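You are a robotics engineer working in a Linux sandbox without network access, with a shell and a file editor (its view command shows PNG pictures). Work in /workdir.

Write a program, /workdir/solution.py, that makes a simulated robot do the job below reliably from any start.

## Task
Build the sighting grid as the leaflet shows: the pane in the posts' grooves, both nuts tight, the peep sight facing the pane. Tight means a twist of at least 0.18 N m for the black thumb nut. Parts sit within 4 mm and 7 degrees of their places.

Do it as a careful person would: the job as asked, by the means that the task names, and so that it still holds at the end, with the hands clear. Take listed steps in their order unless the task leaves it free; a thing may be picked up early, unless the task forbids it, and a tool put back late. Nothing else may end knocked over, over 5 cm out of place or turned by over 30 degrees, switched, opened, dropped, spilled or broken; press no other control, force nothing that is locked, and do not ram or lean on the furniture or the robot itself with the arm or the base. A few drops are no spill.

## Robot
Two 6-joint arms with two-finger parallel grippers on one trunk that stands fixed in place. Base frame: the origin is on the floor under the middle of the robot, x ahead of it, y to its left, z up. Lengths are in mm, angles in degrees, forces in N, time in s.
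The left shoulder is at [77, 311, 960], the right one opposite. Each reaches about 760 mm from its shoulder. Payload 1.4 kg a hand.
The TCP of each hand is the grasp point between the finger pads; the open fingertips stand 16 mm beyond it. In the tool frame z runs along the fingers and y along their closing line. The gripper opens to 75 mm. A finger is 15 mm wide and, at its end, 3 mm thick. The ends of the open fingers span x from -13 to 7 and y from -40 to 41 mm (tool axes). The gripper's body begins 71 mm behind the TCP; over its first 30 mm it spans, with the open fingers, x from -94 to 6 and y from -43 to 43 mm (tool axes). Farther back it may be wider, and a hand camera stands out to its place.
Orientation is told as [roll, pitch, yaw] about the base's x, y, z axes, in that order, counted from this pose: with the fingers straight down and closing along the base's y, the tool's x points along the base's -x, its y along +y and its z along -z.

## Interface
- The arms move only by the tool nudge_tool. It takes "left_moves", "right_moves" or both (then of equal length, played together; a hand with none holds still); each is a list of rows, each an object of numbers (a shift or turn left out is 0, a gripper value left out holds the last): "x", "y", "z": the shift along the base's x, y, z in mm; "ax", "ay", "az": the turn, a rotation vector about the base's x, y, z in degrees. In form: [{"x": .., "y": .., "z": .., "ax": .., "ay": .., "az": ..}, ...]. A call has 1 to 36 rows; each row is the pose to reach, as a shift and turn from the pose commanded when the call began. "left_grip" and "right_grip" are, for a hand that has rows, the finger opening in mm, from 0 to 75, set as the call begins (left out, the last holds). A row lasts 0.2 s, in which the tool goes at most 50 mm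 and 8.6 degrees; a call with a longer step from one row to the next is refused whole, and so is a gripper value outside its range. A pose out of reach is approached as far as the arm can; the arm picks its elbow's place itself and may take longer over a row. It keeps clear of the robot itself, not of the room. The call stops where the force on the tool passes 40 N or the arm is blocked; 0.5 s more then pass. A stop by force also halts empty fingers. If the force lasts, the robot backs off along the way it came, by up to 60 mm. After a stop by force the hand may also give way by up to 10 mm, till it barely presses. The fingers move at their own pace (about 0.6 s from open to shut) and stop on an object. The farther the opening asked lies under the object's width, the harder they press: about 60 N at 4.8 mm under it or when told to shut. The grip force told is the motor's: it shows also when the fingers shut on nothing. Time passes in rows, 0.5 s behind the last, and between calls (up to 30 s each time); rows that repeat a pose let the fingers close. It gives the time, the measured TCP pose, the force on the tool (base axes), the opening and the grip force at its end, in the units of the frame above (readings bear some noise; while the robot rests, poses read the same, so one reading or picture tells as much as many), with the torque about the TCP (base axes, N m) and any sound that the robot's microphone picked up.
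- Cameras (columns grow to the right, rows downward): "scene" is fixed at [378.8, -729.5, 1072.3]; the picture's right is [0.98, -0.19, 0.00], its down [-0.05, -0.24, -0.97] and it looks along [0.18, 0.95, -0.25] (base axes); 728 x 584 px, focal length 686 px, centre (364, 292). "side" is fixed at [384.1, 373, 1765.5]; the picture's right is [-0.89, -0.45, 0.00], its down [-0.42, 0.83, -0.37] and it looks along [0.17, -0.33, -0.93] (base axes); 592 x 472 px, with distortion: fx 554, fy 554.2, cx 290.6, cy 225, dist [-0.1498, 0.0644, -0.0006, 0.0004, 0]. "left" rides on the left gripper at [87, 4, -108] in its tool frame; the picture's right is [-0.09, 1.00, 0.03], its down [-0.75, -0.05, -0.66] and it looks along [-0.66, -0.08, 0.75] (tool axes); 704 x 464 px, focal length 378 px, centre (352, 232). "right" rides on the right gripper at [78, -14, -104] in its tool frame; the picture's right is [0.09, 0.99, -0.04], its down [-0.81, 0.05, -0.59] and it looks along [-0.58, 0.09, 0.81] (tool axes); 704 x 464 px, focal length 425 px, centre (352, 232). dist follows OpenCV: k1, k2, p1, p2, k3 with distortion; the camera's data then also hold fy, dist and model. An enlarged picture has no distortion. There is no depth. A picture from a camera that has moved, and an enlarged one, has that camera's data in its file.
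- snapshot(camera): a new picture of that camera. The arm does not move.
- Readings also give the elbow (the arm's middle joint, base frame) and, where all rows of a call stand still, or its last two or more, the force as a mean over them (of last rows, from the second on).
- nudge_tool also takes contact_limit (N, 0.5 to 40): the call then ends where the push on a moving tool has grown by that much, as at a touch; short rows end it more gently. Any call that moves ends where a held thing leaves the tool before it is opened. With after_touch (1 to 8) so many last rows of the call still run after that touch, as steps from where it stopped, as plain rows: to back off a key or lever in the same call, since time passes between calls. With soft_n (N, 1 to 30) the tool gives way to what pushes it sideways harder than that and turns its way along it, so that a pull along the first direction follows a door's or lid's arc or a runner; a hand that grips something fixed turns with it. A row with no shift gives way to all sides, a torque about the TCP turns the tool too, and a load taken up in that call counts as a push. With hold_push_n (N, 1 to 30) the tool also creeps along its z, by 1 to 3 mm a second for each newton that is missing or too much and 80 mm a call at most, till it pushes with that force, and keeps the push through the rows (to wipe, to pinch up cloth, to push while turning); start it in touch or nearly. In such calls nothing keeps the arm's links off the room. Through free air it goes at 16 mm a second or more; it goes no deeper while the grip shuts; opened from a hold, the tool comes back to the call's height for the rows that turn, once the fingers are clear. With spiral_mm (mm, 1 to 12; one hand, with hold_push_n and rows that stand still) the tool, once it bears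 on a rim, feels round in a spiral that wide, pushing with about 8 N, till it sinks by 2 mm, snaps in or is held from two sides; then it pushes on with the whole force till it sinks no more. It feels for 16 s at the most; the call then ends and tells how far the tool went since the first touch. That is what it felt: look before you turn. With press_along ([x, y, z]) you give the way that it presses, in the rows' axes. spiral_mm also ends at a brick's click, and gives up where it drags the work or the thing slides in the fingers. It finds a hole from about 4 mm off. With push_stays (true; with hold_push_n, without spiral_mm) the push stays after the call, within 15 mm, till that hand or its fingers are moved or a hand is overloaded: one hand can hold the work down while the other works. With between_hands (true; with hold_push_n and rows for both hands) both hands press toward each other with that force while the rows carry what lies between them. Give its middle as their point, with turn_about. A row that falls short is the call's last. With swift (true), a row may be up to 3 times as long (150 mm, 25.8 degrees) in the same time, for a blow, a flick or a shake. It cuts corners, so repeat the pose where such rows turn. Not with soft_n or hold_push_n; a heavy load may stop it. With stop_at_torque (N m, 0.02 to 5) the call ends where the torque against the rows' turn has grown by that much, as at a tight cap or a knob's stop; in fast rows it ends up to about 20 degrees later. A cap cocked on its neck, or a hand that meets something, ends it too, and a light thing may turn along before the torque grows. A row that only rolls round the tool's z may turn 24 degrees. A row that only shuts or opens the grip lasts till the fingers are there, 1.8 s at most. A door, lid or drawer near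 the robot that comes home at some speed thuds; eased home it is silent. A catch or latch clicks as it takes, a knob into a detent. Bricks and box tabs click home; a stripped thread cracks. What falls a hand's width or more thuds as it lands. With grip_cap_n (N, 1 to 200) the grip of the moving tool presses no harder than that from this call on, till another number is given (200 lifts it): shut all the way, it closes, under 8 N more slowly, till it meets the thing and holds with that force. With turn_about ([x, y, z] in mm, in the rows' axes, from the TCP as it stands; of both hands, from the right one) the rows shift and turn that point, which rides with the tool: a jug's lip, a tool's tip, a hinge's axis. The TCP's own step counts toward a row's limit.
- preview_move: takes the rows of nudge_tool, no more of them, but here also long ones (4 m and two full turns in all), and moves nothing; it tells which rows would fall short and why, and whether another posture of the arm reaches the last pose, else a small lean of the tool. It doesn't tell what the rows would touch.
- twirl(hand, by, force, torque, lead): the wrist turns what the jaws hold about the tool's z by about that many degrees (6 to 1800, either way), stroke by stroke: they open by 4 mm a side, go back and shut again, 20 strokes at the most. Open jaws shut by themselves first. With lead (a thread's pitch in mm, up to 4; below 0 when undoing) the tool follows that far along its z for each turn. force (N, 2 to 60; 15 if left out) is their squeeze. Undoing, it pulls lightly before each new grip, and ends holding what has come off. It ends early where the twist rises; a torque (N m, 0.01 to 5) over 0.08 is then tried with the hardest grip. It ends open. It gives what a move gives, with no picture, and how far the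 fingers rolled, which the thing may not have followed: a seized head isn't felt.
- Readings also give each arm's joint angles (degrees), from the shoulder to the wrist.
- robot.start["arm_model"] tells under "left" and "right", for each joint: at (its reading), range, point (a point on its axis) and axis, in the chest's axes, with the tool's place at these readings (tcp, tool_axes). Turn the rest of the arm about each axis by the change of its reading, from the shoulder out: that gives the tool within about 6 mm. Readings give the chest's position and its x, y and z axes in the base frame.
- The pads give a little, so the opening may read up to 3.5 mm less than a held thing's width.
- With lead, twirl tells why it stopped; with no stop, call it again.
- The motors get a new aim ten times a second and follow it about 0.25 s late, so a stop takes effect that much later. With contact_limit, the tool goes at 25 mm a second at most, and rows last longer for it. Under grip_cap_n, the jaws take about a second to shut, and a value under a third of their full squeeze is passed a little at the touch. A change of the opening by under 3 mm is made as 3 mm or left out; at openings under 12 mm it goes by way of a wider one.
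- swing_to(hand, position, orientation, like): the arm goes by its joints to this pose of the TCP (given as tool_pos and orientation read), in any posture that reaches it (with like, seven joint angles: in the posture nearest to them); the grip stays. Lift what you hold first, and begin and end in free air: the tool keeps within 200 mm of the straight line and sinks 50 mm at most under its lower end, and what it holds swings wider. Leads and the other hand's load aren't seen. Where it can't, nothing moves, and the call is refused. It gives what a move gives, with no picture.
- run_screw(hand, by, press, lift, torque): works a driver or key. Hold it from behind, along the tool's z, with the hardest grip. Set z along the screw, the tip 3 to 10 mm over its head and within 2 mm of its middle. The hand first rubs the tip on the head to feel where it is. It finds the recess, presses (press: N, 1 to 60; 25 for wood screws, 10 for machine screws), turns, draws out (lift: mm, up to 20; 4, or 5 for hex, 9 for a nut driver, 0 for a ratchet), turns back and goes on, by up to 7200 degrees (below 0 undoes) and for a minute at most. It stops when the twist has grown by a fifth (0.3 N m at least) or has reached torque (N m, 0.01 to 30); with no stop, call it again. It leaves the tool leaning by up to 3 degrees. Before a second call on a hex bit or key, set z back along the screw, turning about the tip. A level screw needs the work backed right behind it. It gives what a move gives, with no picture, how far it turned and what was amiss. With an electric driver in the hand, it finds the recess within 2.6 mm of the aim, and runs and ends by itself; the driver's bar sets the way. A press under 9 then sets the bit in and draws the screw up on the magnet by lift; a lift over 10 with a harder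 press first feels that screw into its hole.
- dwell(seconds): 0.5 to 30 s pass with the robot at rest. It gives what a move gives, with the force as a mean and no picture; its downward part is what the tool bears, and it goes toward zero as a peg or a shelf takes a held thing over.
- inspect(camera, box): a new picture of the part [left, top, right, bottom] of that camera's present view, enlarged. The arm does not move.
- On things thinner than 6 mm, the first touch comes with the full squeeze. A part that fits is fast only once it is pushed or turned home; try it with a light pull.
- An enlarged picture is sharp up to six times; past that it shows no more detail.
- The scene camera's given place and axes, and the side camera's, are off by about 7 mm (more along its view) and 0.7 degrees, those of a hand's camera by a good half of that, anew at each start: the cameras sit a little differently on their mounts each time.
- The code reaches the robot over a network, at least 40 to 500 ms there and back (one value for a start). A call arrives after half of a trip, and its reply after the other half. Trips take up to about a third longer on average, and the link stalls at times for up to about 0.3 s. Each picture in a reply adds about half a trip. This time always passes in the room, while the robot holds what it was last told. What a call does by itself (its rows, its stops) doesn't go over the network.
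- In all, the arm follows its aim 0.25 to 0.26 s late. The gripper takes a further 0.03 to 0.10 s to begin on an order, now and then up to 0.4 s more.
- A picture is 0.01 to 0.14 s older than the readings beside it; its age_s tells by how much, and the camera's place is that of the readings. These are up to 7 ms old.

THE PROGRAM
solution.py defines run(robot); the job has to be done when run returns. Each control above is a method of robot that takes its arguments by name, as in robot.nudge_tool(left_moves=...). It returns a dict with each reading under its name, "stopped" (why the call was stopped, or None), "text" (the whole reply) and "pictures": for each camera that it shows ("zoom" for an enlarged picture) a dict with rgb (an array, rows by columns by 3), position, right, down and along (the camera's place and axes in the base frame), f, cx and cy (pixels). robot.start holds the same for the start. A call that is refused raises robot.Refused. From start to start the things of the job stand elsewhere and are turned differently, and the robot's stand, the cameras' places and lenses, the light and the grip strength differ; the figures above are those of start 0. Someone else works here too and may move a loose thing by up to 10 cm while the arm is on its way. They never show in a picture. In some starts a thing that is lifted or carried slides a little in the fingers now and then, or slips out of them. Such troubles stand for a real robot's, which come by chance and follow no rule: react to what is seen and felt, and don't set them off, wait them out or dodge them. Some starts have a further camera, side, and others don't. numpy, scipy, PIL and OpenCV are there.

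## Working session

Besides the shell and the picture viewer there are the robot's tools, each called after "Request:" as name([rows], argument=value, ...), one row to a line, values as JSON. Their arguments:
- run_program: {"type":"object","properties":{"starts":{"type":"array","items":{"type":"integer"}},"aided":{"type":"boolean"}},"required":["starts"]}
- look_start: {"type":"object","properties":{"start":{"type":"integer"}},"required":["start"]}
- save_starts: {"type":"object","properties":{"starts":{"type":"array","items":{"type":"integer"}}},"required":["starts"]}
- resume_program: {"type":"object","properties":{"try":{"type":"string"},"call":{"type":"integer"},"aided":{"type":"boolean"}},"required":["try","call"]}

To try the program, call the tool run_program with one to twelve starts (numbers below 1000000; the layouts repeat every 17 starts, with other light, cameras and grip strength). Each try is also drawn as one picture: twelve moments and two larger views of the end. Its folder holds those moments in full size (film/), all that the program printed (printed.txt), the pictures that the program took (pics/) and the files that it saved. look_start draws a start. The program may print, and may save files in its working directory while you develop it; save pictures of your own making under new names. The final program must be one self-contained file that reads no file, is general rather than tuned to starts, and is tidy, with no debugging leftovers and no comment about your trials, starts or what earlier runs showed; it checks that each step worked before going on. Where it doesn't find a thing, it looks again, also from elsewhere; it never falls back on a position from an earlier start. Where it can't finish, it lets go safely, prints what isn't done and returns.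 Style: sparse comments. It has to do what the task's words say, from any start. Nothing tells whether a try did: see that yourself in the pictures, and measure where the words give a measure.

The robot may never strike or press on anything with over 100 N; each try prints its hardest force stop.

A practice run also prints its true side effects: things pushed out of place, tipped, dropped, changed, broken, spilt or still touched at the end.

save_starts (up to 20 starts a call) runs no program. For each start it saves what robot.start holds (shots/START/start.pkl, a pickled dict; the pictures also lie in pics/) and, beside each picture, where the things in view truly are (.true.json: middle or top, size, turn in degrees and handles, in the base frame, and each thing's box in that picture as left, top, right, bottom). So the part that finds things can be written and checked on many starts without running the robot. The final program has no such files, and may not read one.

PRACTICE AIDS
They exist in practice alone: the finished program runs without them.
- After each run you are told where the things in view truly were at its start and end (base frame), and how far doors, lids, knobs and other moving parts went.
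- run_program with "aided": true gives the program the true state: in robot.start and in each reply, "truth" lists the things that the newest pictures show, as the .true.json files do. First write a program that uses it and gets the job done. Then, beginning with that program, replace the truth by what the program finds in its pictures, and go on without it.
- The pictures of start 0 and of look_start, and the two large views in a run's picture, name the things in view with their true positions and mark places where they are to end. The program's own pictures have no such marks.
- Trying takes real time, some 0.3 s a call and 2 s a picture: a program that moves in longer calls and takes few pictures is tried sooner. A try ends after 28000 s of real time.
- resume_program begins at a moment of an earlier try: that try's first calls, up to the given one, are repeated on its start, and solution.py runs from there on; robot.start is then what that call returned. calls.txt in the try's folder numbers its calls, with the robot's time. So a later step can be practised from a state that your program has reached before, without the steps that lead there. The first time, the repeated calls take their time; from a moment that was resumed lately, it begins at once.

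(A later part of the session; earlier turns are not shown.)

```bash
cd /workdir && cat src/50_arm.py src/60_world.py
```

```text
class Setback(Exception):
    """A step that did not work."""


class Stopped(Setback):
    """A move that the robot ended early."""


def balls(a, b, count, radius):
    return np.c_[np.linspace(a, b, count), np.full(count, radius)]


class Arm:
    """Moves one soft arm along paths of true joint angles, against the friction of its joints."""

    STIFFNESS = np.array([80.0, 80.0, 80.0, 10.0, 10.0, 10.0])
    PULSE_GAIN = np.array([1.1, 1.2, 0.9, 0.6, 0.7, 0.75])
    PRELOAD = np.array([0.36, 0, 0, 0, 0, 0]) * DEG
    SUBSETS = np.array(list(itertools.product((0.0, 1.0), repeat=6))[1:])
    LINKS = {1: balls((0, 0, 0), (0, 0, 264), 7, 52),
             2: balls((-25, 0, 40), (0, 0, 252), 7, 52),
             3: np.vstack([balls((-30, 0, 15), (-68, 0, 74), 3, 44), [0, 0, 74, 40]])}

    def __init__(self, robot, side, belief):
        self.robot, self.side = robot, side
        self.chain = Chain(robot.start, side)
        self.joints = Joints(belief, self.chain)
        self.tool = Thing("palm", PALM, self.joints, deviation=spread(1.5, 0.5))
        told = self.told_pose(robot.start)
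        self.view = Picture(side, robot.start["pictures"][side])
        self.camera = Frame(belief, self.tool, inv(told) @ self.view.told, spread((2.3, 2.3, 4.8), 0.27))
        self.fingers = {s: Thing("finger", shape, self.tool) for s, shape in FINGERS.items()}
        self.command = self.chain.inverse(told)[0]
        self.bias, self.drag = np.zeros(6), np.zeros(6)
        self.load, self.lost, self.grip, self.adrift = None, False, 75.0, False
        self.read(robot.start)

    def told_pose(self, reply):
        turn = Rotation.from_euler("xyz", reply[self.side + "_orientation"], degrees=True)
        return pose(reply[self.side + "_tool_pos"], turn.as_matrix() @ FINGERS_DOWN)

    def read(self, reply):
        q = self.chain.from_readings(reply[self.side + "_joint angles"])
        noise = spread(0.105, 0.058)
        J = self.chain.jacobian(q) / noise[:, None]
        error = step_between(self.chain.forward(q), self.told_pose(reply)) / noise
        q = q + np.linalg.solve(J.T @ J + np.eye(6) / noise[3] ** 2, J.T @ error)
        self.reply = reply
        self.stance = q, self.joints.causes(q, self.command - q), reply[self.side + "_opening"]

    @property
    def stance(self):
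        return self.joints.read, self.joints.present, self.opening

    @stance.setter
    def stance(self, stance):
        self.joints.read, self.joints.present, self.opening = stance
        for side, finger in self.fingers.items():
            finger.local = pose((0, side * self.opening / 2, 0))

    @property
    def q(self):
        return self.joints.q

    @property
    def T(self):
        return self.tool.T

    def forward(self, q):
        return self.joints.mount @ self.chain.forward(q) @ self.tool.local

    def inverse(self, T):
        return self.chain.inverse(inv(self.joints.mount) @ T @ inv(self.tool.local))

    def hand(self, opening):
        """Balls (x, y, z, radius) that fill the hand, in the tool's frame."""
        camera, half = self.camera.local[:3, 3], opening / 2
        finger = np.vstack([balls((5.5, 1.5, 14.5), (-3.5, 1.5, 14.5), 3, 1.5),
                            balls((5, 2.3, 8), (4.5, 3, -8), 4, 2.3),
                            balls((-8, 2, 9), (-42, 2, -38), 8, 2.0),
                            balls((1, 6, -20), (0, 17, -50), 4, 6.0),
                            balls((-50, 7, -50), (-88, 7, -60), 4, 7.0)]) + [0, half, 0, 0]
        width = max(28, half + 12)
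        return np.vstack([finger, finger * [1, -1, 1, 1],
                          *(balls((x, -width, -75), (x, width, -75), 5, 19) for x in (-84, -57, -30, -4)),
                          balls((-44, 0, -100), (-44, 0, -170), 4, 35), [-82, 0, -102, 20],
                          balls((0, 0, -125), camera - (10, 0, 15), 6, 9), np.r_[camera - (-3, 0, 4), 17]])

    def body(self, q, opening):
        """Centres and radii of the balls of the links and then of the hand."""
        F = self.joints.mount @ self.chain.frames(q)
        parts = [(F[..., link, :, :], b) for link, b in self.LINKS.items()]
        parts.append((F[..., 6, :, :] @ self.tool.local, self.hand(opening)))
        return np.concatenate([apply(T, b[:, :3]) for T, b in parts], -2), np.concatenate([b[:, 3] for _, b in parts])

    def rows_needed(self, path, mm, degrees):
        F = self.chain.forward(path)
        turn = norm(log_rot(F[1:, :3, :3] @ np.swapaxes(F[:-1, :3, :3], 1, 2)))
        return np.maximum.reduce([norm(np.diff(F[:, :3, 3], axis=0)) / mm, turn / (degrees * DEG),
                                  np.abs(np.diff(path, axis=0)).max(1) / (1.5 * degrees * DEG)])

    def play(self, commands, **options):
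        """Sends commands for the motors, one to a row."""
        path = np.clip(np.vstack([self.command, commands]), self.chain.low + DEG, self.chain.high - DEG)
        path[0] = self.command
        counts = np.maximum(np.ceil(self.rows_needed(path, 47, 24 if "swift" in options else 8.4)), 1).astype(int)
        path = np.vstack([np.linspace(a, b, n + 1)[1:] for a, b, n in zip(path, path[1:], counts)])
        for first in range(0, len(path), 36):
            part, origin = path[first:first + 36], self.chain.forward(self.command)
            rows = [dict(zip(("x", "y", "z", "ax", "ay", "az"), (step_between(origin, T) / spread(1, 1)).tolist()))
                    for T in self.chain.forward(part)]
            try:
                reply = self.robot.nudge_tool(**{self.side + "_moves": rows}, **options)
            except self.robot.Refused as refusal:
                raise Setback(f"a move of the {self.side} arm was refused ({refusal})") from refusal
            self.command = part[-1]
            self.read(reply)
            if reply["stopped"] or "out of reach" in reply["text"] or self.adrift:
                trace("ANCHOR", reply["stopped"], [line for line in reply["text"].split("\n") if "reach" in line])
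                self.anchor()
            if reply["stopped"]:
                self.lost = self.lost or "left the tool" in reply["stopped"]
                raise Stopped(f"the {self.side} arm was {reply['stopped']}")

    def anchor(self):
        """Commands the present pose outright, so that the command is known again."""
        reply = self.reply
        self.command, self.adrift = self.chain.inverse(self.told_pose(reply))[0], False
        try:
            reply = self.robot.swing_to(hand=self.side, position=reply[self.side + "_tool_pos"],
                                        orientation=reply[self.side + "_orientation"],
                                        like=reply[self.side + "_joint angles"])
        except self.robot.Refused:
            self.adrift = True
        self.read(reply)

    def band(self, q):
        """The middle and half the width of the band of commands that leave the joints at rest at q."""
        weight = self.joints.weight(q)
        middle = self.joints.to_reading(q) - DEG * weight * [0, 0.032, 0.02, 0.11, 0, 0]
        return middle, DEG * ([0.56, 0.25, 0.55, 0.82, 0.72, 0.7] + np.abs(weight) * [0, 0.135, 0.075, 0, 0, 0]) + self.drag

    def glide(self, path, speed=28.0, turn=6.5, wait=0, settle=2, press=(0, 0, 0), relax=True, **options):
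        """Follows a path at speed mm and turn degrees a row, leading each joint by what it would trail."""
        path = np.vstack([self.q, path])
        path = np.vstack([np.linspace(a, b, 2 + int(norm(b - a) / 0.1))[:-1] for a, b in zip(path, path[1:])] + [path[-1]])
        way = np.r_[0, np.cumsum(self.rows_needed(path, speed, min(turn, speed / 2.5)) + 1e-9)]
        count = int(way[-1] + 2.5)
        pace = np.minimum(np.minimum(2 * np.arange(count) + 2, count - np.arange(count)), 4)
        marks = np.r_[0, np.cumsum(pace)] * way[-1] / pace.sum()
        path = np.stack([np.interp(marks, way, column) for column in path.T], 1)
        commands, lead = [self.command + self.pressing(self.q, press)] * wait, np.zeros(6)
        for q, step in zip(path[1:], np.diff(path, axis=0)):
            middle, half = self.band(q)
            lead = np.clip(lead + step / (0.1 * DEG), -1, 1)
            steady = middle + lead * half + self.pressing(q, press)
            commands.append(steady + step * [0.1, 0.1, 0.1, 0.5, 0.5, 0.5])
        self.play(commands + [steady] * settle + [middle + self.PRELOAD] * relax, **options)
        self.bias *= 0.3

    def relax(self):
        self.play([self.band(self.q)[0] + self.PRELOAD])

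    def twist(self, point):
        """The torque that the motors tell about the upright through a point, in N m."""
        torque, force = (np.array(self.reply[self.side + reading]) for reading in ("_ft_torque", "_ft_force"))
        return (torque + np.cross(self.T[:3, 3] - point, force) / 1000)[2]

    def line(self, A, B):
        """Joint angles along the straight way between two tool poses."""
        step = step_between(A, B)
        count = 2 + int(norm(step / spread(8, 4)))
        return self.inverse(np.array([moved(A, step * s) for s in np.linspace(0, 1, count)]))

    def slide(self, T, speed=12.0, **options):
        path, room = self.line(self.T, T)
        if room[-1] < -8 * DEG:
            raise Setback(f"the {self.side} arm doesn't reach far enough")
        self.glide(path[1:], speed, **options)

    def pulse(self, step, free=True):
        """Knocks the joints on by a small step, and learns from how far they went if nothing touches."""
        before, way = self.q, np.sign(step)
        middle, half = self.band(before)
        peak = middle + self.bias + way * half + step / self.PULSE_GAIN
        rest = middle + self.PRELOAD + 0.6 * step
        self.play([np.where(way, self.command + (peak - self.command) / 0.6, rest), rest])
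        gone = (self.q - before) * way
        miss = np.abs(way) * ((np.abs(step) - gone) / self.PULSE_GAIN + 0.08 * DEG * (gone < 0.05 * DEG))
        miss = np.clip(miss, -0.5 * DEG, (0.4 if free else 0.15) * DEG)
        self.bias = 0.88 * self.bias + 0.35 * way * miss
        self.drag = np.clip(self.drag + 0.1 * free * miss, -0.3 * DEG, 0.6 * DEG)

    def error(self, goal, tip):
        """The step that the tool lacks to a goal, about a point of the tool."""
        return step_between(self.T @ pose(tip), goal @ pose(tip))

    def best_step(self, goal, tip, weights):
        """The step, of as few joints as will do, that is likely to leave the least error."""
        error = weights @ self.error(goal, tip)
        J = weights @ self.joints.jacobian(at(self.T, tip))
        effect = (J ** 2).sum(0)
        used = J * self.SUBSETS[:, None]
        steps = np.linalg.solve(np.swapaxes(used, 1, 2) @ used + np.diag(0.001 * effect), (error @ used)[..., None])[..., 0]
        scatter = (0.03 * steps) ** 2 + self.SUBSETS * (DEG * np.array([0.03, 0.04, 0.05, 0.02, 0.02, 0.02])) ** 2
        return steps[np.argmin(((steps @ J.T - error) ** 2).sum(1) + scatter @ effect)]

    def inch(self, goal, tip=(0, 0, 0), weights=np.diag(1 / spread(1.3, 1.8)), pulses=12, free=True):
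        """Pulses until the weighted error at the tip is under 1."""
        for _ in range(pulses):
            if norm(weights @ self.error(goal, tip)) < 1:
                return True
            step = self.best_step(goal, tip, weights)
            if np.abs(step).max() > 0.8 * DEG:
                self.glide([self.q + step], 12)
            else:
                self.pulse(0.85 * step, free)
        return norm(weights @ self.error(goal, tip)) < 1

    def gripping(self, opening, force=200):
        """The options that set the fingers as a move begins."""
        self.grip = float(opening)
        return {"grip_cap_n": force, self.side + "_grip": self.grip}

    def jaws(self, opening, force=200):
        self.play([self.command] * 2, **self.gripping(opening, force))

    def pressing(self, q, force):
        """What to add to the commands for the fingertips to press with a force in N."""
        tips = self.chain.forward(q)[:3, 2] * 8
        return force @ (lever(tips) @ self.chain.jacobian(q))[:3] / 1000 / self.STIFFNESS
class World:
    """What the robot knows of its cameras, its arms and the things on the table."""

    def __init__(self, robot):
        self.robot, self.rng, self.belief = robot, np.random.default_rng(0), Belief()
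        self.table = Frame(self.belief, None, pose((0, 0, 740)), spread((10, 10, 15), (0, 0, 1)))
        self.arms = [Arm(robot, side, self.belief) for side in ("left", "right")]
        self.views = {name: Picture(name, robot.start["pictures"][name])
                      for name in ("scene", "side") if name in robot.start["pictures"]}
        self.fixed = list(self.views)
        self.cameras = {name: Frame(self.belief, None, view.told, spread((4.2, 4.2, 8.5), 0.48))
                        for name, view in self.views.items()}
        for arm in self.arms:
            self.views[arm.side], self.cameras[arm.side] = arm.view, arm.camera
        self.things = []
        self.clutter = None

    def other(self, arm):
        return self.arms[arm is self.arms[0]]

    def put(self, thing, T, deviation, parent=None):
        """Takes a thing to be near a pose."""
        thing.assume(parent or self.table, T, deviation, pose(at(T, thing.shape.middle * (1, 1, 0))))
        if thing not in self.things:
            self.things.append(thing)

    def forget(self, *things):
        self.things = [thing for thing in self.things if thing not in things]

    @property
    def resting(self):
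        return [thing for thing in self.things if all(thing is not arm.load for arm in self.arms)]

    @property
    def stances(self):
        return [arm.stance for arm in self.arms]

    @contextlib.contextmanager
    def recalled(self, picture):
        """The frame of a picture's camera, with the arms as they stood for it."""
        now = self.stances
        for arm, stance in zip(self.arms, picture.stances):
            arm.stance = stance
        try:
            yield self.cameras[picture.camera]
        finally:
            for arm, stance in zip(self.arms, now):
                arm.stance = stance

    def eye(self, picture):
        with self.recalled(picture) as camera:
            return camera.T

    def snapshot(self, camera):
        return Picture(camera, self.robot.snapshot(camera=camera)["pictures"][camera], self.stances)

    def zoom(self, camera, point, width):
        """An enlarged picture of about width mm round a point, or None where that is out of view."""
        view, local = self.views[camera], at(inv(self.cameras[camera].T), point)
        if local[2] < 30 or not view.holds(view.project(local), -0.2 * width * view.f / local[2]):
            return None
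        size = view.size * max(width * view.f / local[2] / view.size[1], 1 / 6)
        if size[0] > 0.85 * view.size[0]:
            return self.snapshot(camera)
        corner = np.clip(view.through_lens(local) - size / 2, 0, view.size - size)
        box = [int(v) for v in (*corner, *(corner + size))]
        return Picture(camera, self.robot.inspect(camera=camera, box=box)["pictures"]["zoom"], self.stances)

    def locate(self, arm):
        """Takes a picture with a hand's camera and finds the hand's pose from the things in it."""
        picture, before = self.snapshot(arm.side), self.belief.state()
        if self.fit([picture], *self.resting) < 0.5:
            self.belief.restore(before)
            arm.joints.loosen(0.5 * DEG)
            self.fit([picture], *self.resting, least=0.35)
        return picture

    def blockers(self, camera):
        """The solids and the balls of the robot that may hide something from a camera."""
        solids, round_ones = [(TRUNK, np.eye(4), -4.0)], []
        for arm in self.arms:
            T = arm.T
            solids += [(PALM, T, 2.0)] + [(f.shape, T @ f.local, 0.8) for f in arm.fingers.values()]
            centres, radii = arm.body(arm.q, arm.opening)
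            round_ones.append(np.c_[centres, radii][radii > (30 if arm.side == camera else 8)])
        return solids, np.vstack(round_ones)

    def outlines(self, pictures, things):
        found = []
        for picture in pictures:
            with self.recalled(picture) as camera:
                solids, round_ones = self.blockers(picture.camera)
                solids += [(thing.shape, thing.T, -0.15) for thing in self.things]
                for thing in things:
                    in_front = (solids, round_ones) if thing in self.things else ([], round_ones[:0])
                    outline = Outline(picture, camera.T, thing.shape, thing.T, *in_front)
                    outline.thing, outline.slopes = thing, thing.slopes_from(camera)
                    found.append(outline)
        return [outline for outline in found if len(outline) >= 10]

    def fit(self, pictures, *things, least=0.25):
        """Lays things on their edges in pictures and learns from that. Tells how well they fit, or 0."""
        for arm in self.arms:
            arm.joints.wander()
        outlines = self.outlines(pictures, things)
        if not outlines:
            return 0.0
        before, root = self.belief.state(), self.belief.root()
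        total = root @ best_shift(outlines, [o.flow @ (o.slopes @ root) for o in outlines], self.rng)
        self.belief.correct(total)
        outlines = self.outlines(pictures, things)
        for o in outlines:
            o.search(7)
        for width in (3.0, 2.0, 1.5, 1.2, 1.0, 1.0):
            information, pull, fits = np.zeros_like(root), np.zeros(len(root)), []
            eyes = {picture: self.eye(picture) for picture in pictures}
            for o in outlines:
                o.place(eyes[o.picture], o.thing.T)
                H, g, quality = o.evidence(width)
                if quality > least or width > 1.2:
                    information, pull = information + o.slopes.T @ H @ o.slopes, pull + o.slopes.T @ g
                    fits.append(quality)
            P = self.belief.given(information)
            step = P @ (pull + information @ total) - total
            self.belief.correct(step)
            total += step
        if not fits:
            self.belief.restore(before)
            return 0.0
        self.belief.P = P
        return max(fits)

    def agreement(self, pictures, thing):
        """The share of a thing's edges that the pictures show where they are believed to be."""
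        outlines = self.outlines(pictures, [thing])
        for o in outlines:
            o.search(5)
        return sum(len(o) * o.evidence(1.2)[2] for o in outlines) / (sum(len(o) for o in outlines) + 15)

    def darkness(self, pictures, shape, T):
        """How clearly the pictures show the marks of a part with this pose."""
        total = 0.0
        for picture in pictures:
            M = inv(self.eye(picture)) @ T
            for point, normal, aside in shape.marks:
                points = apply(M, point + np.outer((-1, 1, -0.15, 0, 0.15), aside))
                pixels = picture.project(points).round().astype(int)
                if unit(points[3]) @ M[:3, :3] @ normal < -0.2 and picture.holds(pixels).all():
                    light = np.log(picture.smooth[pixels[:, 1], pixels[:, 0]].mean(1) + 10)
                    total += np.clip(light[:2].min() - light[2:].min() - 0.06, -0.06, 0.4)
        return total

    def turn_right(self, pictures, thing, ways):
        """Of so many turns that give the same outline, takes the one that its marks show."""
        turns = upright(0, 0, 0, np.arange(ways) * 2 * np.pi / ways)
        scores = [self.darkness(pictures, thing.shape, thing.T @ turn) for turn in turns]
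        trace("marks", thing.name, np.array(scores))
        thing.relabel(turns[np.argmax(scores)])
        return max(scores)

    def choose(self, pictures, thing, poses, deviation, least, enough=1, parent=None):
        """Tries a thing at each pose and leaves it at the best, or forgets it if none agrees well enough."""
        before, best = self.belief.state(), (least, None)
        for T in poses:
            self.put(thing, T, deviation, parent)
            self.fit(pictures, thing)
            score = self.agreement(pictures, thing)
            trace("guess", thing.name, thing.middle.round(), int(tilt_of(T) / DEG), int(yaw_of(thing.T) / DEG), round(score, 2))
            if score > best[0]:
                best = score, self.belief.state()
            self.belief.restore(before)
            if score > enough:
                break
        if best[1]:
            self.belief.restore(best[1])
        else:
            self.forget(thing)
        return thing in self.things
```

```bash
cd /workdir && cat src/65_search.py src/70_plan.py
```

```text
AREA = np.array([[150, -620], [870, 620]])


def ground(area, step, z):
    return np.mgrid[area[0][0]:area[1][0]:step, area[0][1]:area[1][1]:step, z:z + 0.5][..., 0].transpose(1, 2, 0)


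class View:
    """The colours of a picture, judged against the green of the table, to be looked up for points in the room."""

    STEP = 3

    def __init__(self, world, picture):
        self.picture, self.eye, self.maps = picture, world.eye(picture), {}
        with world.recalled(picture):
            solids, round_ones = world.blockers(picture.camera)
        solids += [(thing.shape, thing.T, 1.0) for thing in world.things]
        self.open = 1 - cv2.dilate(self.cover(solids, round_ones), np.ones((5, 5)))
        r, g, b = cv2.split(np.log(cv2.GaussianBlur(np.float32(picture.rgb), (0, 0), 1) + 6))
        tones = np.dstack([r - g, g - b, g, self.open])
        table = self.sample(tones, ground([[280, -620], [620, 620]], 8, world.table.place[2]))
        table = table[table[..., 3] > 0] if table[..., 3].sum() > 100 else tones.reshape(-1, 4)
        self.tones = np.float16(tones - np.median(table[table[:, 0] <= np.percentile(table[:, 0], 45)], 0))[..., :3]
        self.glare = picture.rgb.min(2) > 225

    def cover(self, solids, round_ones=np.zeros((0, 4))):
        rays = self.picture.rays(self.STEP)
        covered = hidden(self.eye[:3, 3], apply(self.eye, 3000 * rays.reshape(-1, 3)), solids, round_ones)
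        width, height = self.picture.size
        return np.float32(covered).reshape(rays.shape[:2]).repeat(self.STEP, 0).repeat(self.STEP, 1)[:height, :width]

    def sample(self, image, points):
        """The image at the points, and 0 for those out of view."""
        local = apply(np.float32(inv(self.eye)), np.float32(points).reshape(-1, 3))
        scale = np.float32(self.picture.f) / np.maximum(local[:, 2], 1e-3)
        u, v = (np.clip(local[:, k] * scale + np.float32(self.picture.centre[k] + 0.5), 0, image.shape[1 - k] - 1).astype(int)
                for k in (0, 1))
        image[[0, -1]] = image[:, [0, -1]] = 0
        return image[v, u].reshape(points.shape[:-1] + image.shape[2:])

    def colour(self, name):
        """How much each pixel has a colour. Whatever isn't green has a little of all the others."""
        red, yellow, light = cv2.split(np.float32(self.tones))
        margins = {"green": (0.11 + 0.45 * np.maximum(yellow, 0) - red, 0.32 - yellow, (light + 1.5) / 4, 0.5 - self.glare),
                   "white": (0.08 - yellow, (light + 0.6) / 4),
                   "black": (-0.04 - yellow, (-0.1 - light) / 4),
                   "wood": (yellow + 0.3 * red - 0.1, (light + 1.3) / 4),
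                   "brass": (yellow - 0.2, yellow - 0.8 * red)}
        green, own = (np.clip(0.5 + np.minimum.reduce(margins[key]) / 0.08, 0, 1) for key in ("green", name))
        return green if name == "green" else (1 - green) * (0.35 + 0.65 * own)

    def shows(self, colour, points):
        """For each point, how much it shows a colour and whether it is seen at all, both from 0 to 10."""
        if colour not in self.maps:
            self.maps[colour] = np.uint8(np.dstack([self.colour(colour) * self.open, self.open]) * 10 + 0.5)
        return self.sample(self.maps[colour], points)


def share(views, colour, points):
    """For each set of points, the share of those seen that have a colour."""
    total = sum(view.shows(colour, points) for view in views).mean(-2)
    return total[..., 0] / (total[..., 1] + 1.2 * np.sqrt(len(views)))


def suits(views, shape, T):
    """How well the colours in and round a part suit poses that differ only by a shift."""
    low, high = (extreme(shape.corners @ T[0, :3, :3].T, axis=0) for extreme in (np.min, np.max))
    score = share(views, shape.colour, apply(T, shape.core))
    good = score > 0.38
    level = np.sort(np.argsort(np.abs(T[0, 2, :3]))[:2])
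    corners = square(*np.ptp(shape.corners, axis=0)[level] + 8 + 0.7 * min(high[2] - low[2], 30)) @ np.eye(3)[level]
    around = apply(T[good], shape.middle + np.linspace(corners, np.roll(corners, 1, 0), 7)[1:].reshape(-1, 3))
    for part, berth in shape.berths:
        score[good] += share(views, part.colour, apply(T[good] @ berth, part.core)) / len(shape.berths)
    score[good] *= 0.15 + share(views, "green", around)
    return score * good


def guesses(views, shape, floor, area=AREA, taken=None):
    """Places on the table whose colours suit a part, best first, each with its score and its likeliest poses."""
    step = np.clip(np.sort(np.ptp(shape.corners, axis=0))[1] / 5, 4, 14)
    spots = ground(area, step, floor).reshape(-1, 3)
    if taken:
        spots = spots[taken.distance(spots + 10 * UP) > 5]
    likely = share(views, shape.colour, spots[:, None] + np.outer((8, 18), UP))
    spots = spots[np.argsort(-likely)[:np.clip((likely > 0.33).sum(), 1, 6000)]]
    places, turns = [], [upright(0, 0, 0, np.arange(0, period or 0.1, min(1.3 * step / shape.radius, np.pi / 8))) @ rest
                         for rest, period in shape.rests]
    scores = [np.stack([suits(views, shape, pose(spots) @ turn) for turn in each], 1) for each in turns]
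    best = np.hstack(scores).max(1)
    while best.max() > 0.2 and len(places) < 14:
        near = np.flatnonzero(norm(spots - spots[best.argmax()]) < max(25, 0.5 * shape.radius))
        counts = [2] * 3 if shape.radius > 50 else [8, 4, 4]
        places.append((best.max(), [pose(spots[near[score[near, k].argmax()]]) @ each[k]
                                    for score, each, count in zip(scores, turns, counts)
                                    for k in np.argsort(-score[near].max(0))[:count]]))
        best[near] = 0
    return places


class Finder:
    """Finds things in a set of wide pictures."""

    def __init__(self, world, pictures):
        self.world, self.pictures, self.sound = world, pictures, world.belief.state()

    def views(self):
        return [View(self.world, picture) for picture in self.pictures]

    def register(self):
        """Fits the cameras' poses to all things that are known."""
        world = self.world
        for picture in sorted(self.pictures, key=lambda p: -sum(map(len, world.outlines([p], world.resting)))):
            with world.recalled(picture):
                world.fit([picture], *world.resting, least=0.3)
        # One belief that suits all pictures at once serves the search, but strains what is learnt of the arms.
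        self.sound = world.belief.state()
        world.fit(self.pictures, *world.resting)

    def confirms(self, thing):
        """Whether a thing is in a hand, or is seen where it is believed to be."""
        world = self.world
        if thing not in world.resting:
            return thing in world.things
        score = world.agreement(self.pictures, thing)
        trace("confirm", thing.name, round(score, 2))
        return score > 0.27

    def start_afresh(self, state):
        """Counts the pictures just once, from the belief before them and the things' present places."""
        world = self.world
        places = [(thing, thing.parent, thing.local) for thing in world.resting]
        world.belief.restore(state)
        for thing, parent, local in places:
            on_table = parent is world.table
            world.put(thing, parent.T @ local, spread((1.5, 1.5, 0.25), (0, 0, 60 / thing.shape.radius)) if on_table else spread((0.7, 0.7, 0.4), (1, 1, 2)), parent)
        self.register()

    def first(self, thing):
        """Finds a large thing picture by picture, while the cameras' poses are still rough."""
        world, start = self.world, self.world.belief.state()
        seen = [(score, poses[0], view) for view in self.views()
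                for score, poses in guesses([view], thing.shape, world.table.place[2])[:2]]
        seen.sort(key=lambda guess: -guess[0])

        def near(T):
            return [i for i, (_, B, _) in enumerate(seen)
                    if norm(B[:3, 3] - T[:3, 3]) < 110 and abs(wrap(yaw_of(B) - yaw_of(T), np.pi)) < 0.3]

        while seen:
            group = max((near(T) for _, T, _ in seen), key=lambda group: sum(seen[i][0] ** 3 for i in group))
            world.put(thing, seen[group[0]][1], spread((100, 100, 0), (0, 0, 30)))
            for _, T, view in (seen[i] for i in group[:8]):
                before = world.belief.state()
                with world.recalled(view.picture) as camera:
                    T = camera.T @ inv(view.eye) @ T
                    thing.confine(camera, T @ upright(0, 0, 0, np.pi * (T[:3, 0] @ thing.T[:3, 0] < 0)), spread(15, (20, 20, 8)))
                    if world.fit([view.picture], thing) < 0.4:
                        world.belief.restore(before)
            if world.turn_right(self.pictures, thing, 2) > 1:
                self.register()
                return True
            world.belief.restore(start)
            seen = [guess for i, guess in enumerate(seen) if i not in group]
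        return False

    def places(self, thing, area=AREA):
        """Where on the table a thing may be."""
        world = self.world
        world.forget(thing)
        taken = Boxes([(other.T, *box) for other in world.things for box in other.shape.boxes])
        return guesses(self.views(), thing.shape, world.table.place[2], area, taken)

    def find(self, thing, area=AREA):
        """Looks for a thing that lies on the table."""
        world, turn = self.world, min(400 / thing.shape.radius, 12)
        for _, poses in self.places(thing, area)[:10]:
            if world.choose(self.pictures, thing, poses, spread((5, 5, 0), (0, 0, turn)), 0.38, 0.55):
                return True
        return False

    def among(self, thing, seats):
        """Looks for a part in the seats where it may stand."""
        deviation = spread(1, (2, 2, 8 if thing.shape is POST else 2))
        for seat in seats:
            poses = [seat.where()] + [thing.T] * (seat is thing.seat)
            if self.world.choose(self.pictures, thing, poses, deviation, 0.3, 1, seat.holder):
                thing.seat = seat
                return True
        return False


class Clutter:
    """What else stands on the table: columns that rise as long as no view shows the table through them."""

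    CELL = 8.0

    def __init__(self, world, views):
        self.floor = world.table.place[2]
        cells = ground(AREA, self.CELL, self.floor)[:, :, None] + np.outer(np.arange(44) * self.CELL, UP)
        green, other = np.zeros((2,) + cells.shape[:3], np.uint8)
        for view in views:
            table = view.colour("green")
            seen = view.sample(np.uint8(np.dstack([cv2.erode(table, np.ones((5, 5))) > 0.5, (table < 0.5) * view.open])), cells)
            green += seen[..., 0]
            other += seen[..., 1]
        on_table = np.maximum.accumulate(ndimage.maximum_filter1d(green[..., 0] > other[..., 0], 15, 1))
        on_table = ndimage.minimum_filter1d(on_table, 3, 0)
        self.room = ndimage.distance_transform_edt(np.pad(on_table & (green[..., 0] >= other[..., 0]), 1))[1:-1, 1:-1] * self.CELL
        solid = np.minimum.accumulate((other > 8 * green)[..., 1:], 2) & on_table[..., None]
        solid &= solid[..., 2:3]
        # Wide things that show no top are the leaflets, which lean back.
        leaning = ndimage.binary_opening(solid[..., 24], np.ones((7, 1)))
        leaning = ndimage.binary_dilation(leaning, np.ones((3, 1)), 6, solid[..., 0])
        solid &= np.arange(solid.shape[2]) < np.where(leaning, 1.75 * np.cumsum(leaning, 0) - 1.5, np.inf)[..., None]
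        self.gap = np.float32(ndimage.distance_transform_edt(~np.dstack([solid[..., :1], solid])) - 0.3) * self.CELL

    def room_at(self, points):
        """How far it is from points on the table to its edge or to anything that isn't its green top."""
        return ndimage.map_coordinates(self.room, (points[:, :2] - AREA[0]).T / self.CELL, order=1)

    def distance(self, points):
        index = (points.reshape(-1, 3) - (*AREA[0], self.floor)).T / self.CELL
        return ndimage.map_coordinates(self.gap, index, order=1, cval=100).reshape(points.shape[:-1])
class Space:
    """The room that one arm has among the things, the clutter and the rest of the robot."""

    def __init__(self, world, arm, without=(), alone=False, planned=()):
        self.arm, self.floor, self.clutter = arm, world.table.place[2], world.clutter
        boxes = [(np.eye(4), *box) for box in TRUNK.boxes]
        self.trunk = Boxes(boxes)
        boxes += [(thing.T, *box) for thing in world.things if thing is not arm.load and thing not in without
                  for box in thing.shape.boxes]
        self.boxes = Boxes(boxes + list(planned))
        other = world.other(arm)
        self.others = None if alone else np.c_[other.body(other.q, other.opening)]
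        self.load = None
        if arm.load and arm.load not in without:
            self.load = apply(arm.load.local, arm.load.shape.sketch)

    def gap(self, points):
        gap = np.minimum(self.boxes.distance(points), points[..., 2] - self.floor)
        if self.clutter:
            gap = np.minimum(gap, self.clutter.distance(points))
        if self.others is not None:
            near = cdist(points.reshape(-1, 3), self.others[:, :3]) - self.others[:, 3]
            gap = np.minimum(gap, near.min(1).reshape(gap.shape) - 12)
        return gap

    def clearance(self, q, opening):
        arm = self.arm
        centres, radii = arm.body(q, opening)
        gaps = [(self.gap(centres[:, 4:]) - radii[4:]).min(1), norm(centres[:, :9] - centres[:, -1:]).min(1) - 60]
        # The robot keeps off its trunk by its own readings, which differ from the true angles.
        hand = arm.hand(opening)
        as_read = apply(arm.chain.forward(q + arm.joints.to_reading(q.mean(0)) - q.mean(0)), hand[:, :3])
        gaps.append((self.trunk.distance(as_read) - hand[:, 3]).min(1) - 10)
        if self.load is not None:
            points = apply(arm.forward(q), self.load)
            gaps += [self.gap(points).min(1), norm(centres[:, :7, None] - points[:, None]).min((1, 2)) - 55]
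        return np.min(gaps, 0)

    def route(self, goal, rng):
        """A path of joint angles from where the arm is, or None."""
        arm, ends = self.arm, np.array([self.arm.q, goal])
        at_ends = self.clearance(ends, arm.opening)
        scale = np.array([450, 450, 380, 270, 220, 110])

        def free(a, b, margin):
            q = np.linspace(a, b, 2 + int(norm((b - a) * scale) / 14))
            needed = np.minimum((at_ends - 1.5 + 0.12 * norm((q[:, None] - ends) * scale)).min(1), margin)
            return all((self.clearance(q[k::3], arm.opening) >= needed[k::3]).all() for k in range(min(3, len(q))))

        for margin in (24, 14, 8, 5) if at_ends[1] > -4 else ():
            if free(*ends, margin):
                return ends[1:]
            trees = [[[end]] for end in ends]
            for attempt in range(160):
                tree, other = trees[attempt % 2], trees[1 - attempt % 2]
                path, daring = tree[rng.integers(len(tree))], min(attempt / 30, 1) * rng.random() * 2
                blend = path[-1] + (other[0][0] - path[-1]) * rng.random() ** 2 * 0.5 * daring
                step = rng.normal(size=6) * daring * spread(10 + attempt / 3, 6 + attempt / 10)
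                T = arm.forward(blend)
                step[:3] += unit(UP - rng.choice((0, 2)) * T[:3, 2]) * rng.uniform(20, 180) / len(path)
                q = np.clip(arm.inverse(moved(T, step))[0], arm.chain.low + 0.06, arm.chain.high - 0.06)
                q[2] = max(q[2], arm.chain.bend + 20 * DEG)
                if not free(path[-1], q, margin):
                    continue
                tree.append(path + [q])
                for rest in sorted(other, key=lambda p: norm(np.diff(p + [q], axis=0) * scale).sum())[:5]:
                    if free(q, rest[-1], margin):
                        whole = tree[-1] + rest[::-1]
                        return np.array(whole[::-1] if attempt % 2 else whole)[1:]
        return None


class Boxes:
    def __init__(self, boxes):
        frames = inv(np.array([T @ pose((low + high) / 2) for T, low, high in boxes]))
        self.turn, self.shift = np.float32(frames[:, :3, :3].transpose(2, 1, 0).reshape(3, -1)), np.float32(frames[:, :3, 3].T)
        self.half = np.float32([(high - low) / 2 for _, low, high in boxes]).T

    def distance(self, points):
        local = (np.float32(points).reshape(-1, 3) @ self.turn).reshape(-1, *self.half.shape) + self.shift
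        beyond = np.maximum(np.abs(local) - self.half, 0)
        return np.sqrt((beyond * beyond).sum(1).min(1)).reshape(points.shape[:-1])


PINCH = np.array([-2.0, 0.0, 8.0])


def grasp(x, z, azimuth, tilt, reach=np.inf):
    """The tool's pose in a thing's frame when the fingertips go down to z, and at most reach past its middle."""
    R = rot(1, -tilt) @ FINGERS_DOWN
    tip = (FINGER_SLOPE[:4] - PINCH) @ R.T
    back = np.sign(tilt) * max((np.sign(tilt) * tip[:, 0]).max() - reach, 0)
    return upright(x, 0, z - tip[:, 2].min(), azimuth) @ pose((-back, 0, 0), R) @ pose(-PINCH)


class Handling:
    """The ways to hold a kind of part, each with a cost."""

    def __init__(self, width, opening, force):
        self.width, self.opening, self.force = width, opening, force
        self.grasps, self.widths, self.costs = np.zeros((0, 4, 4)), np.zeros(0), np.zeros(0)

    def add(self, cost, z, azimuths, tilts, reach=np.inf, sites=(0,), width=None, turn=np.eye(4)):
        ways = list(itertools.product(sites, np.array(azimuths) * DEG, np.array(tilts) * DEG))
        self.grasps = np.vstack([self.grasps, [turn @ grasp(x, z, azimuth, tilt, reach) for x, azimuth, tilt in ways]])
        self.widths = np.r_[self.widths, np.full(len(ways), width or self.width)]
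        self.costs = np.r_[self.costs, [cost + (x / 60) ** 2 + 0.2 * (tilt - 0.6) ** 2 for x, _, tilt in ways]]
        return self

    def tipping(self, cost, z, azimuths, steepest, width=None, turn=np.eye(4)):
        """Grasps for a part that may lie on its side. The shallow ones serve to stand it up."""
        tilts = np.r_[30:90:7.5, 90:136:15]
        self.add(cost, z, azimuths, range(-45, steepest + 1, 5), width=width, turn=turn)
        return self.add(cost + 1.5, z, azimuths, np.r_[tilts, -tilts], (width or self.width) / 2 - 3, width=width, turn=turn)


HANDLING = {POST: Handling(24, 48, 40).tipping(0, 98, (0, 90, 180, 270), 75),
            PANE: (Handling(3, 26, 45).add(0, 74, (0, 180), range(-45, 86, 5), sites=range(-48, 49, 12))
                   .add(0.7, 90, (0, 180), range(-45, 86, 5), sites=range(-48, 49, 12))),
            RAIL: Handling(24, 46, 40).add(0, 3, (0, 180), range(-45, 76, 5), sites=(-45, -25, 0, 25, 45)),
            NUT: (Handling(26, 46, 25).tipping(0, 3.5, range(0, 360, 30), 50)
                  .tipping(0.5, 3.5, range(0, 360, 30), 50, turn=pose((0, 0, NUT_HEIGHT), rot(0, np.pi)))),
            STEM: Handling(18, 42, 25).tipping(0, 22, (0, 90, 180, 270), 75),
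            PEEP: Handling(18, 44, 25).tipping(0, 3.5, (0, 180), 50).tipping(1, 19, (90, 270), 75, width=28)}


def backed_off(T, distance):
    return shifted(T, unit(0.5 * UP - T[..., :3, 2]) * distance)


def strain(arm, T):
    """Joint angles for tool poses, and how awkward they are; infinite out of reach."""
    q, room = arm.inverse(T)
    elbow = np.maximum(q[..., 2] - arm.chain.bend, 0.01)
    cost = (35 * DEG / elbow) ** 2 + np.exp(-np.maximum(room, 0) / (5 * DEG)) * 3 + (q[..., 4] / (65 * DEG)) ** 4
    return q, np.where(room > 2.5 * DEG, cost, np.inf)


def rate(space, shape, T, grasps, lift):
    """The cost of each grasp for taking or leaving a part at T, lifting it straight by lift."""
    how, tool = HANDLING[shape], T @ grasps
    q, cost = strain(space.arm, np.stack([tool, shifted(tool, lift * UP), backed_off(tool, 25), backed_off(tool, 50)], 1))
    cost = np.where((tool[:, 2, 2] < 0.1) & (np.abs(tool[:, 2, 1]) < 0.3), cost @ [0.45, 0.45, 0.05, 0.05], np.inf)
    good = np.isfinite(cost)
    if good.any():
        gap = np.minimum(space.clearance(q[good][:, :2].reshape(-1, 6), how.width).reshape(-1, 2).min(1),
                         space.clearance(q[good][:, [0, 2, 3]].reshape(-1, 6), how.opening).reshape(-1, 3).min(1))
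        hand = space.arm.hand(how.opening)
        own = np.min([solid.outside(apply(grasps[good], hand[:, :3])) for solid in shape.solids], 0) - hand[:, 3]
        cost[good] += np.where(np.minimum(gap, own.min(1)) > 1, 2 * np.exp(-np.maximum(gap, 0) / 3), np.inf)
    return cost
```

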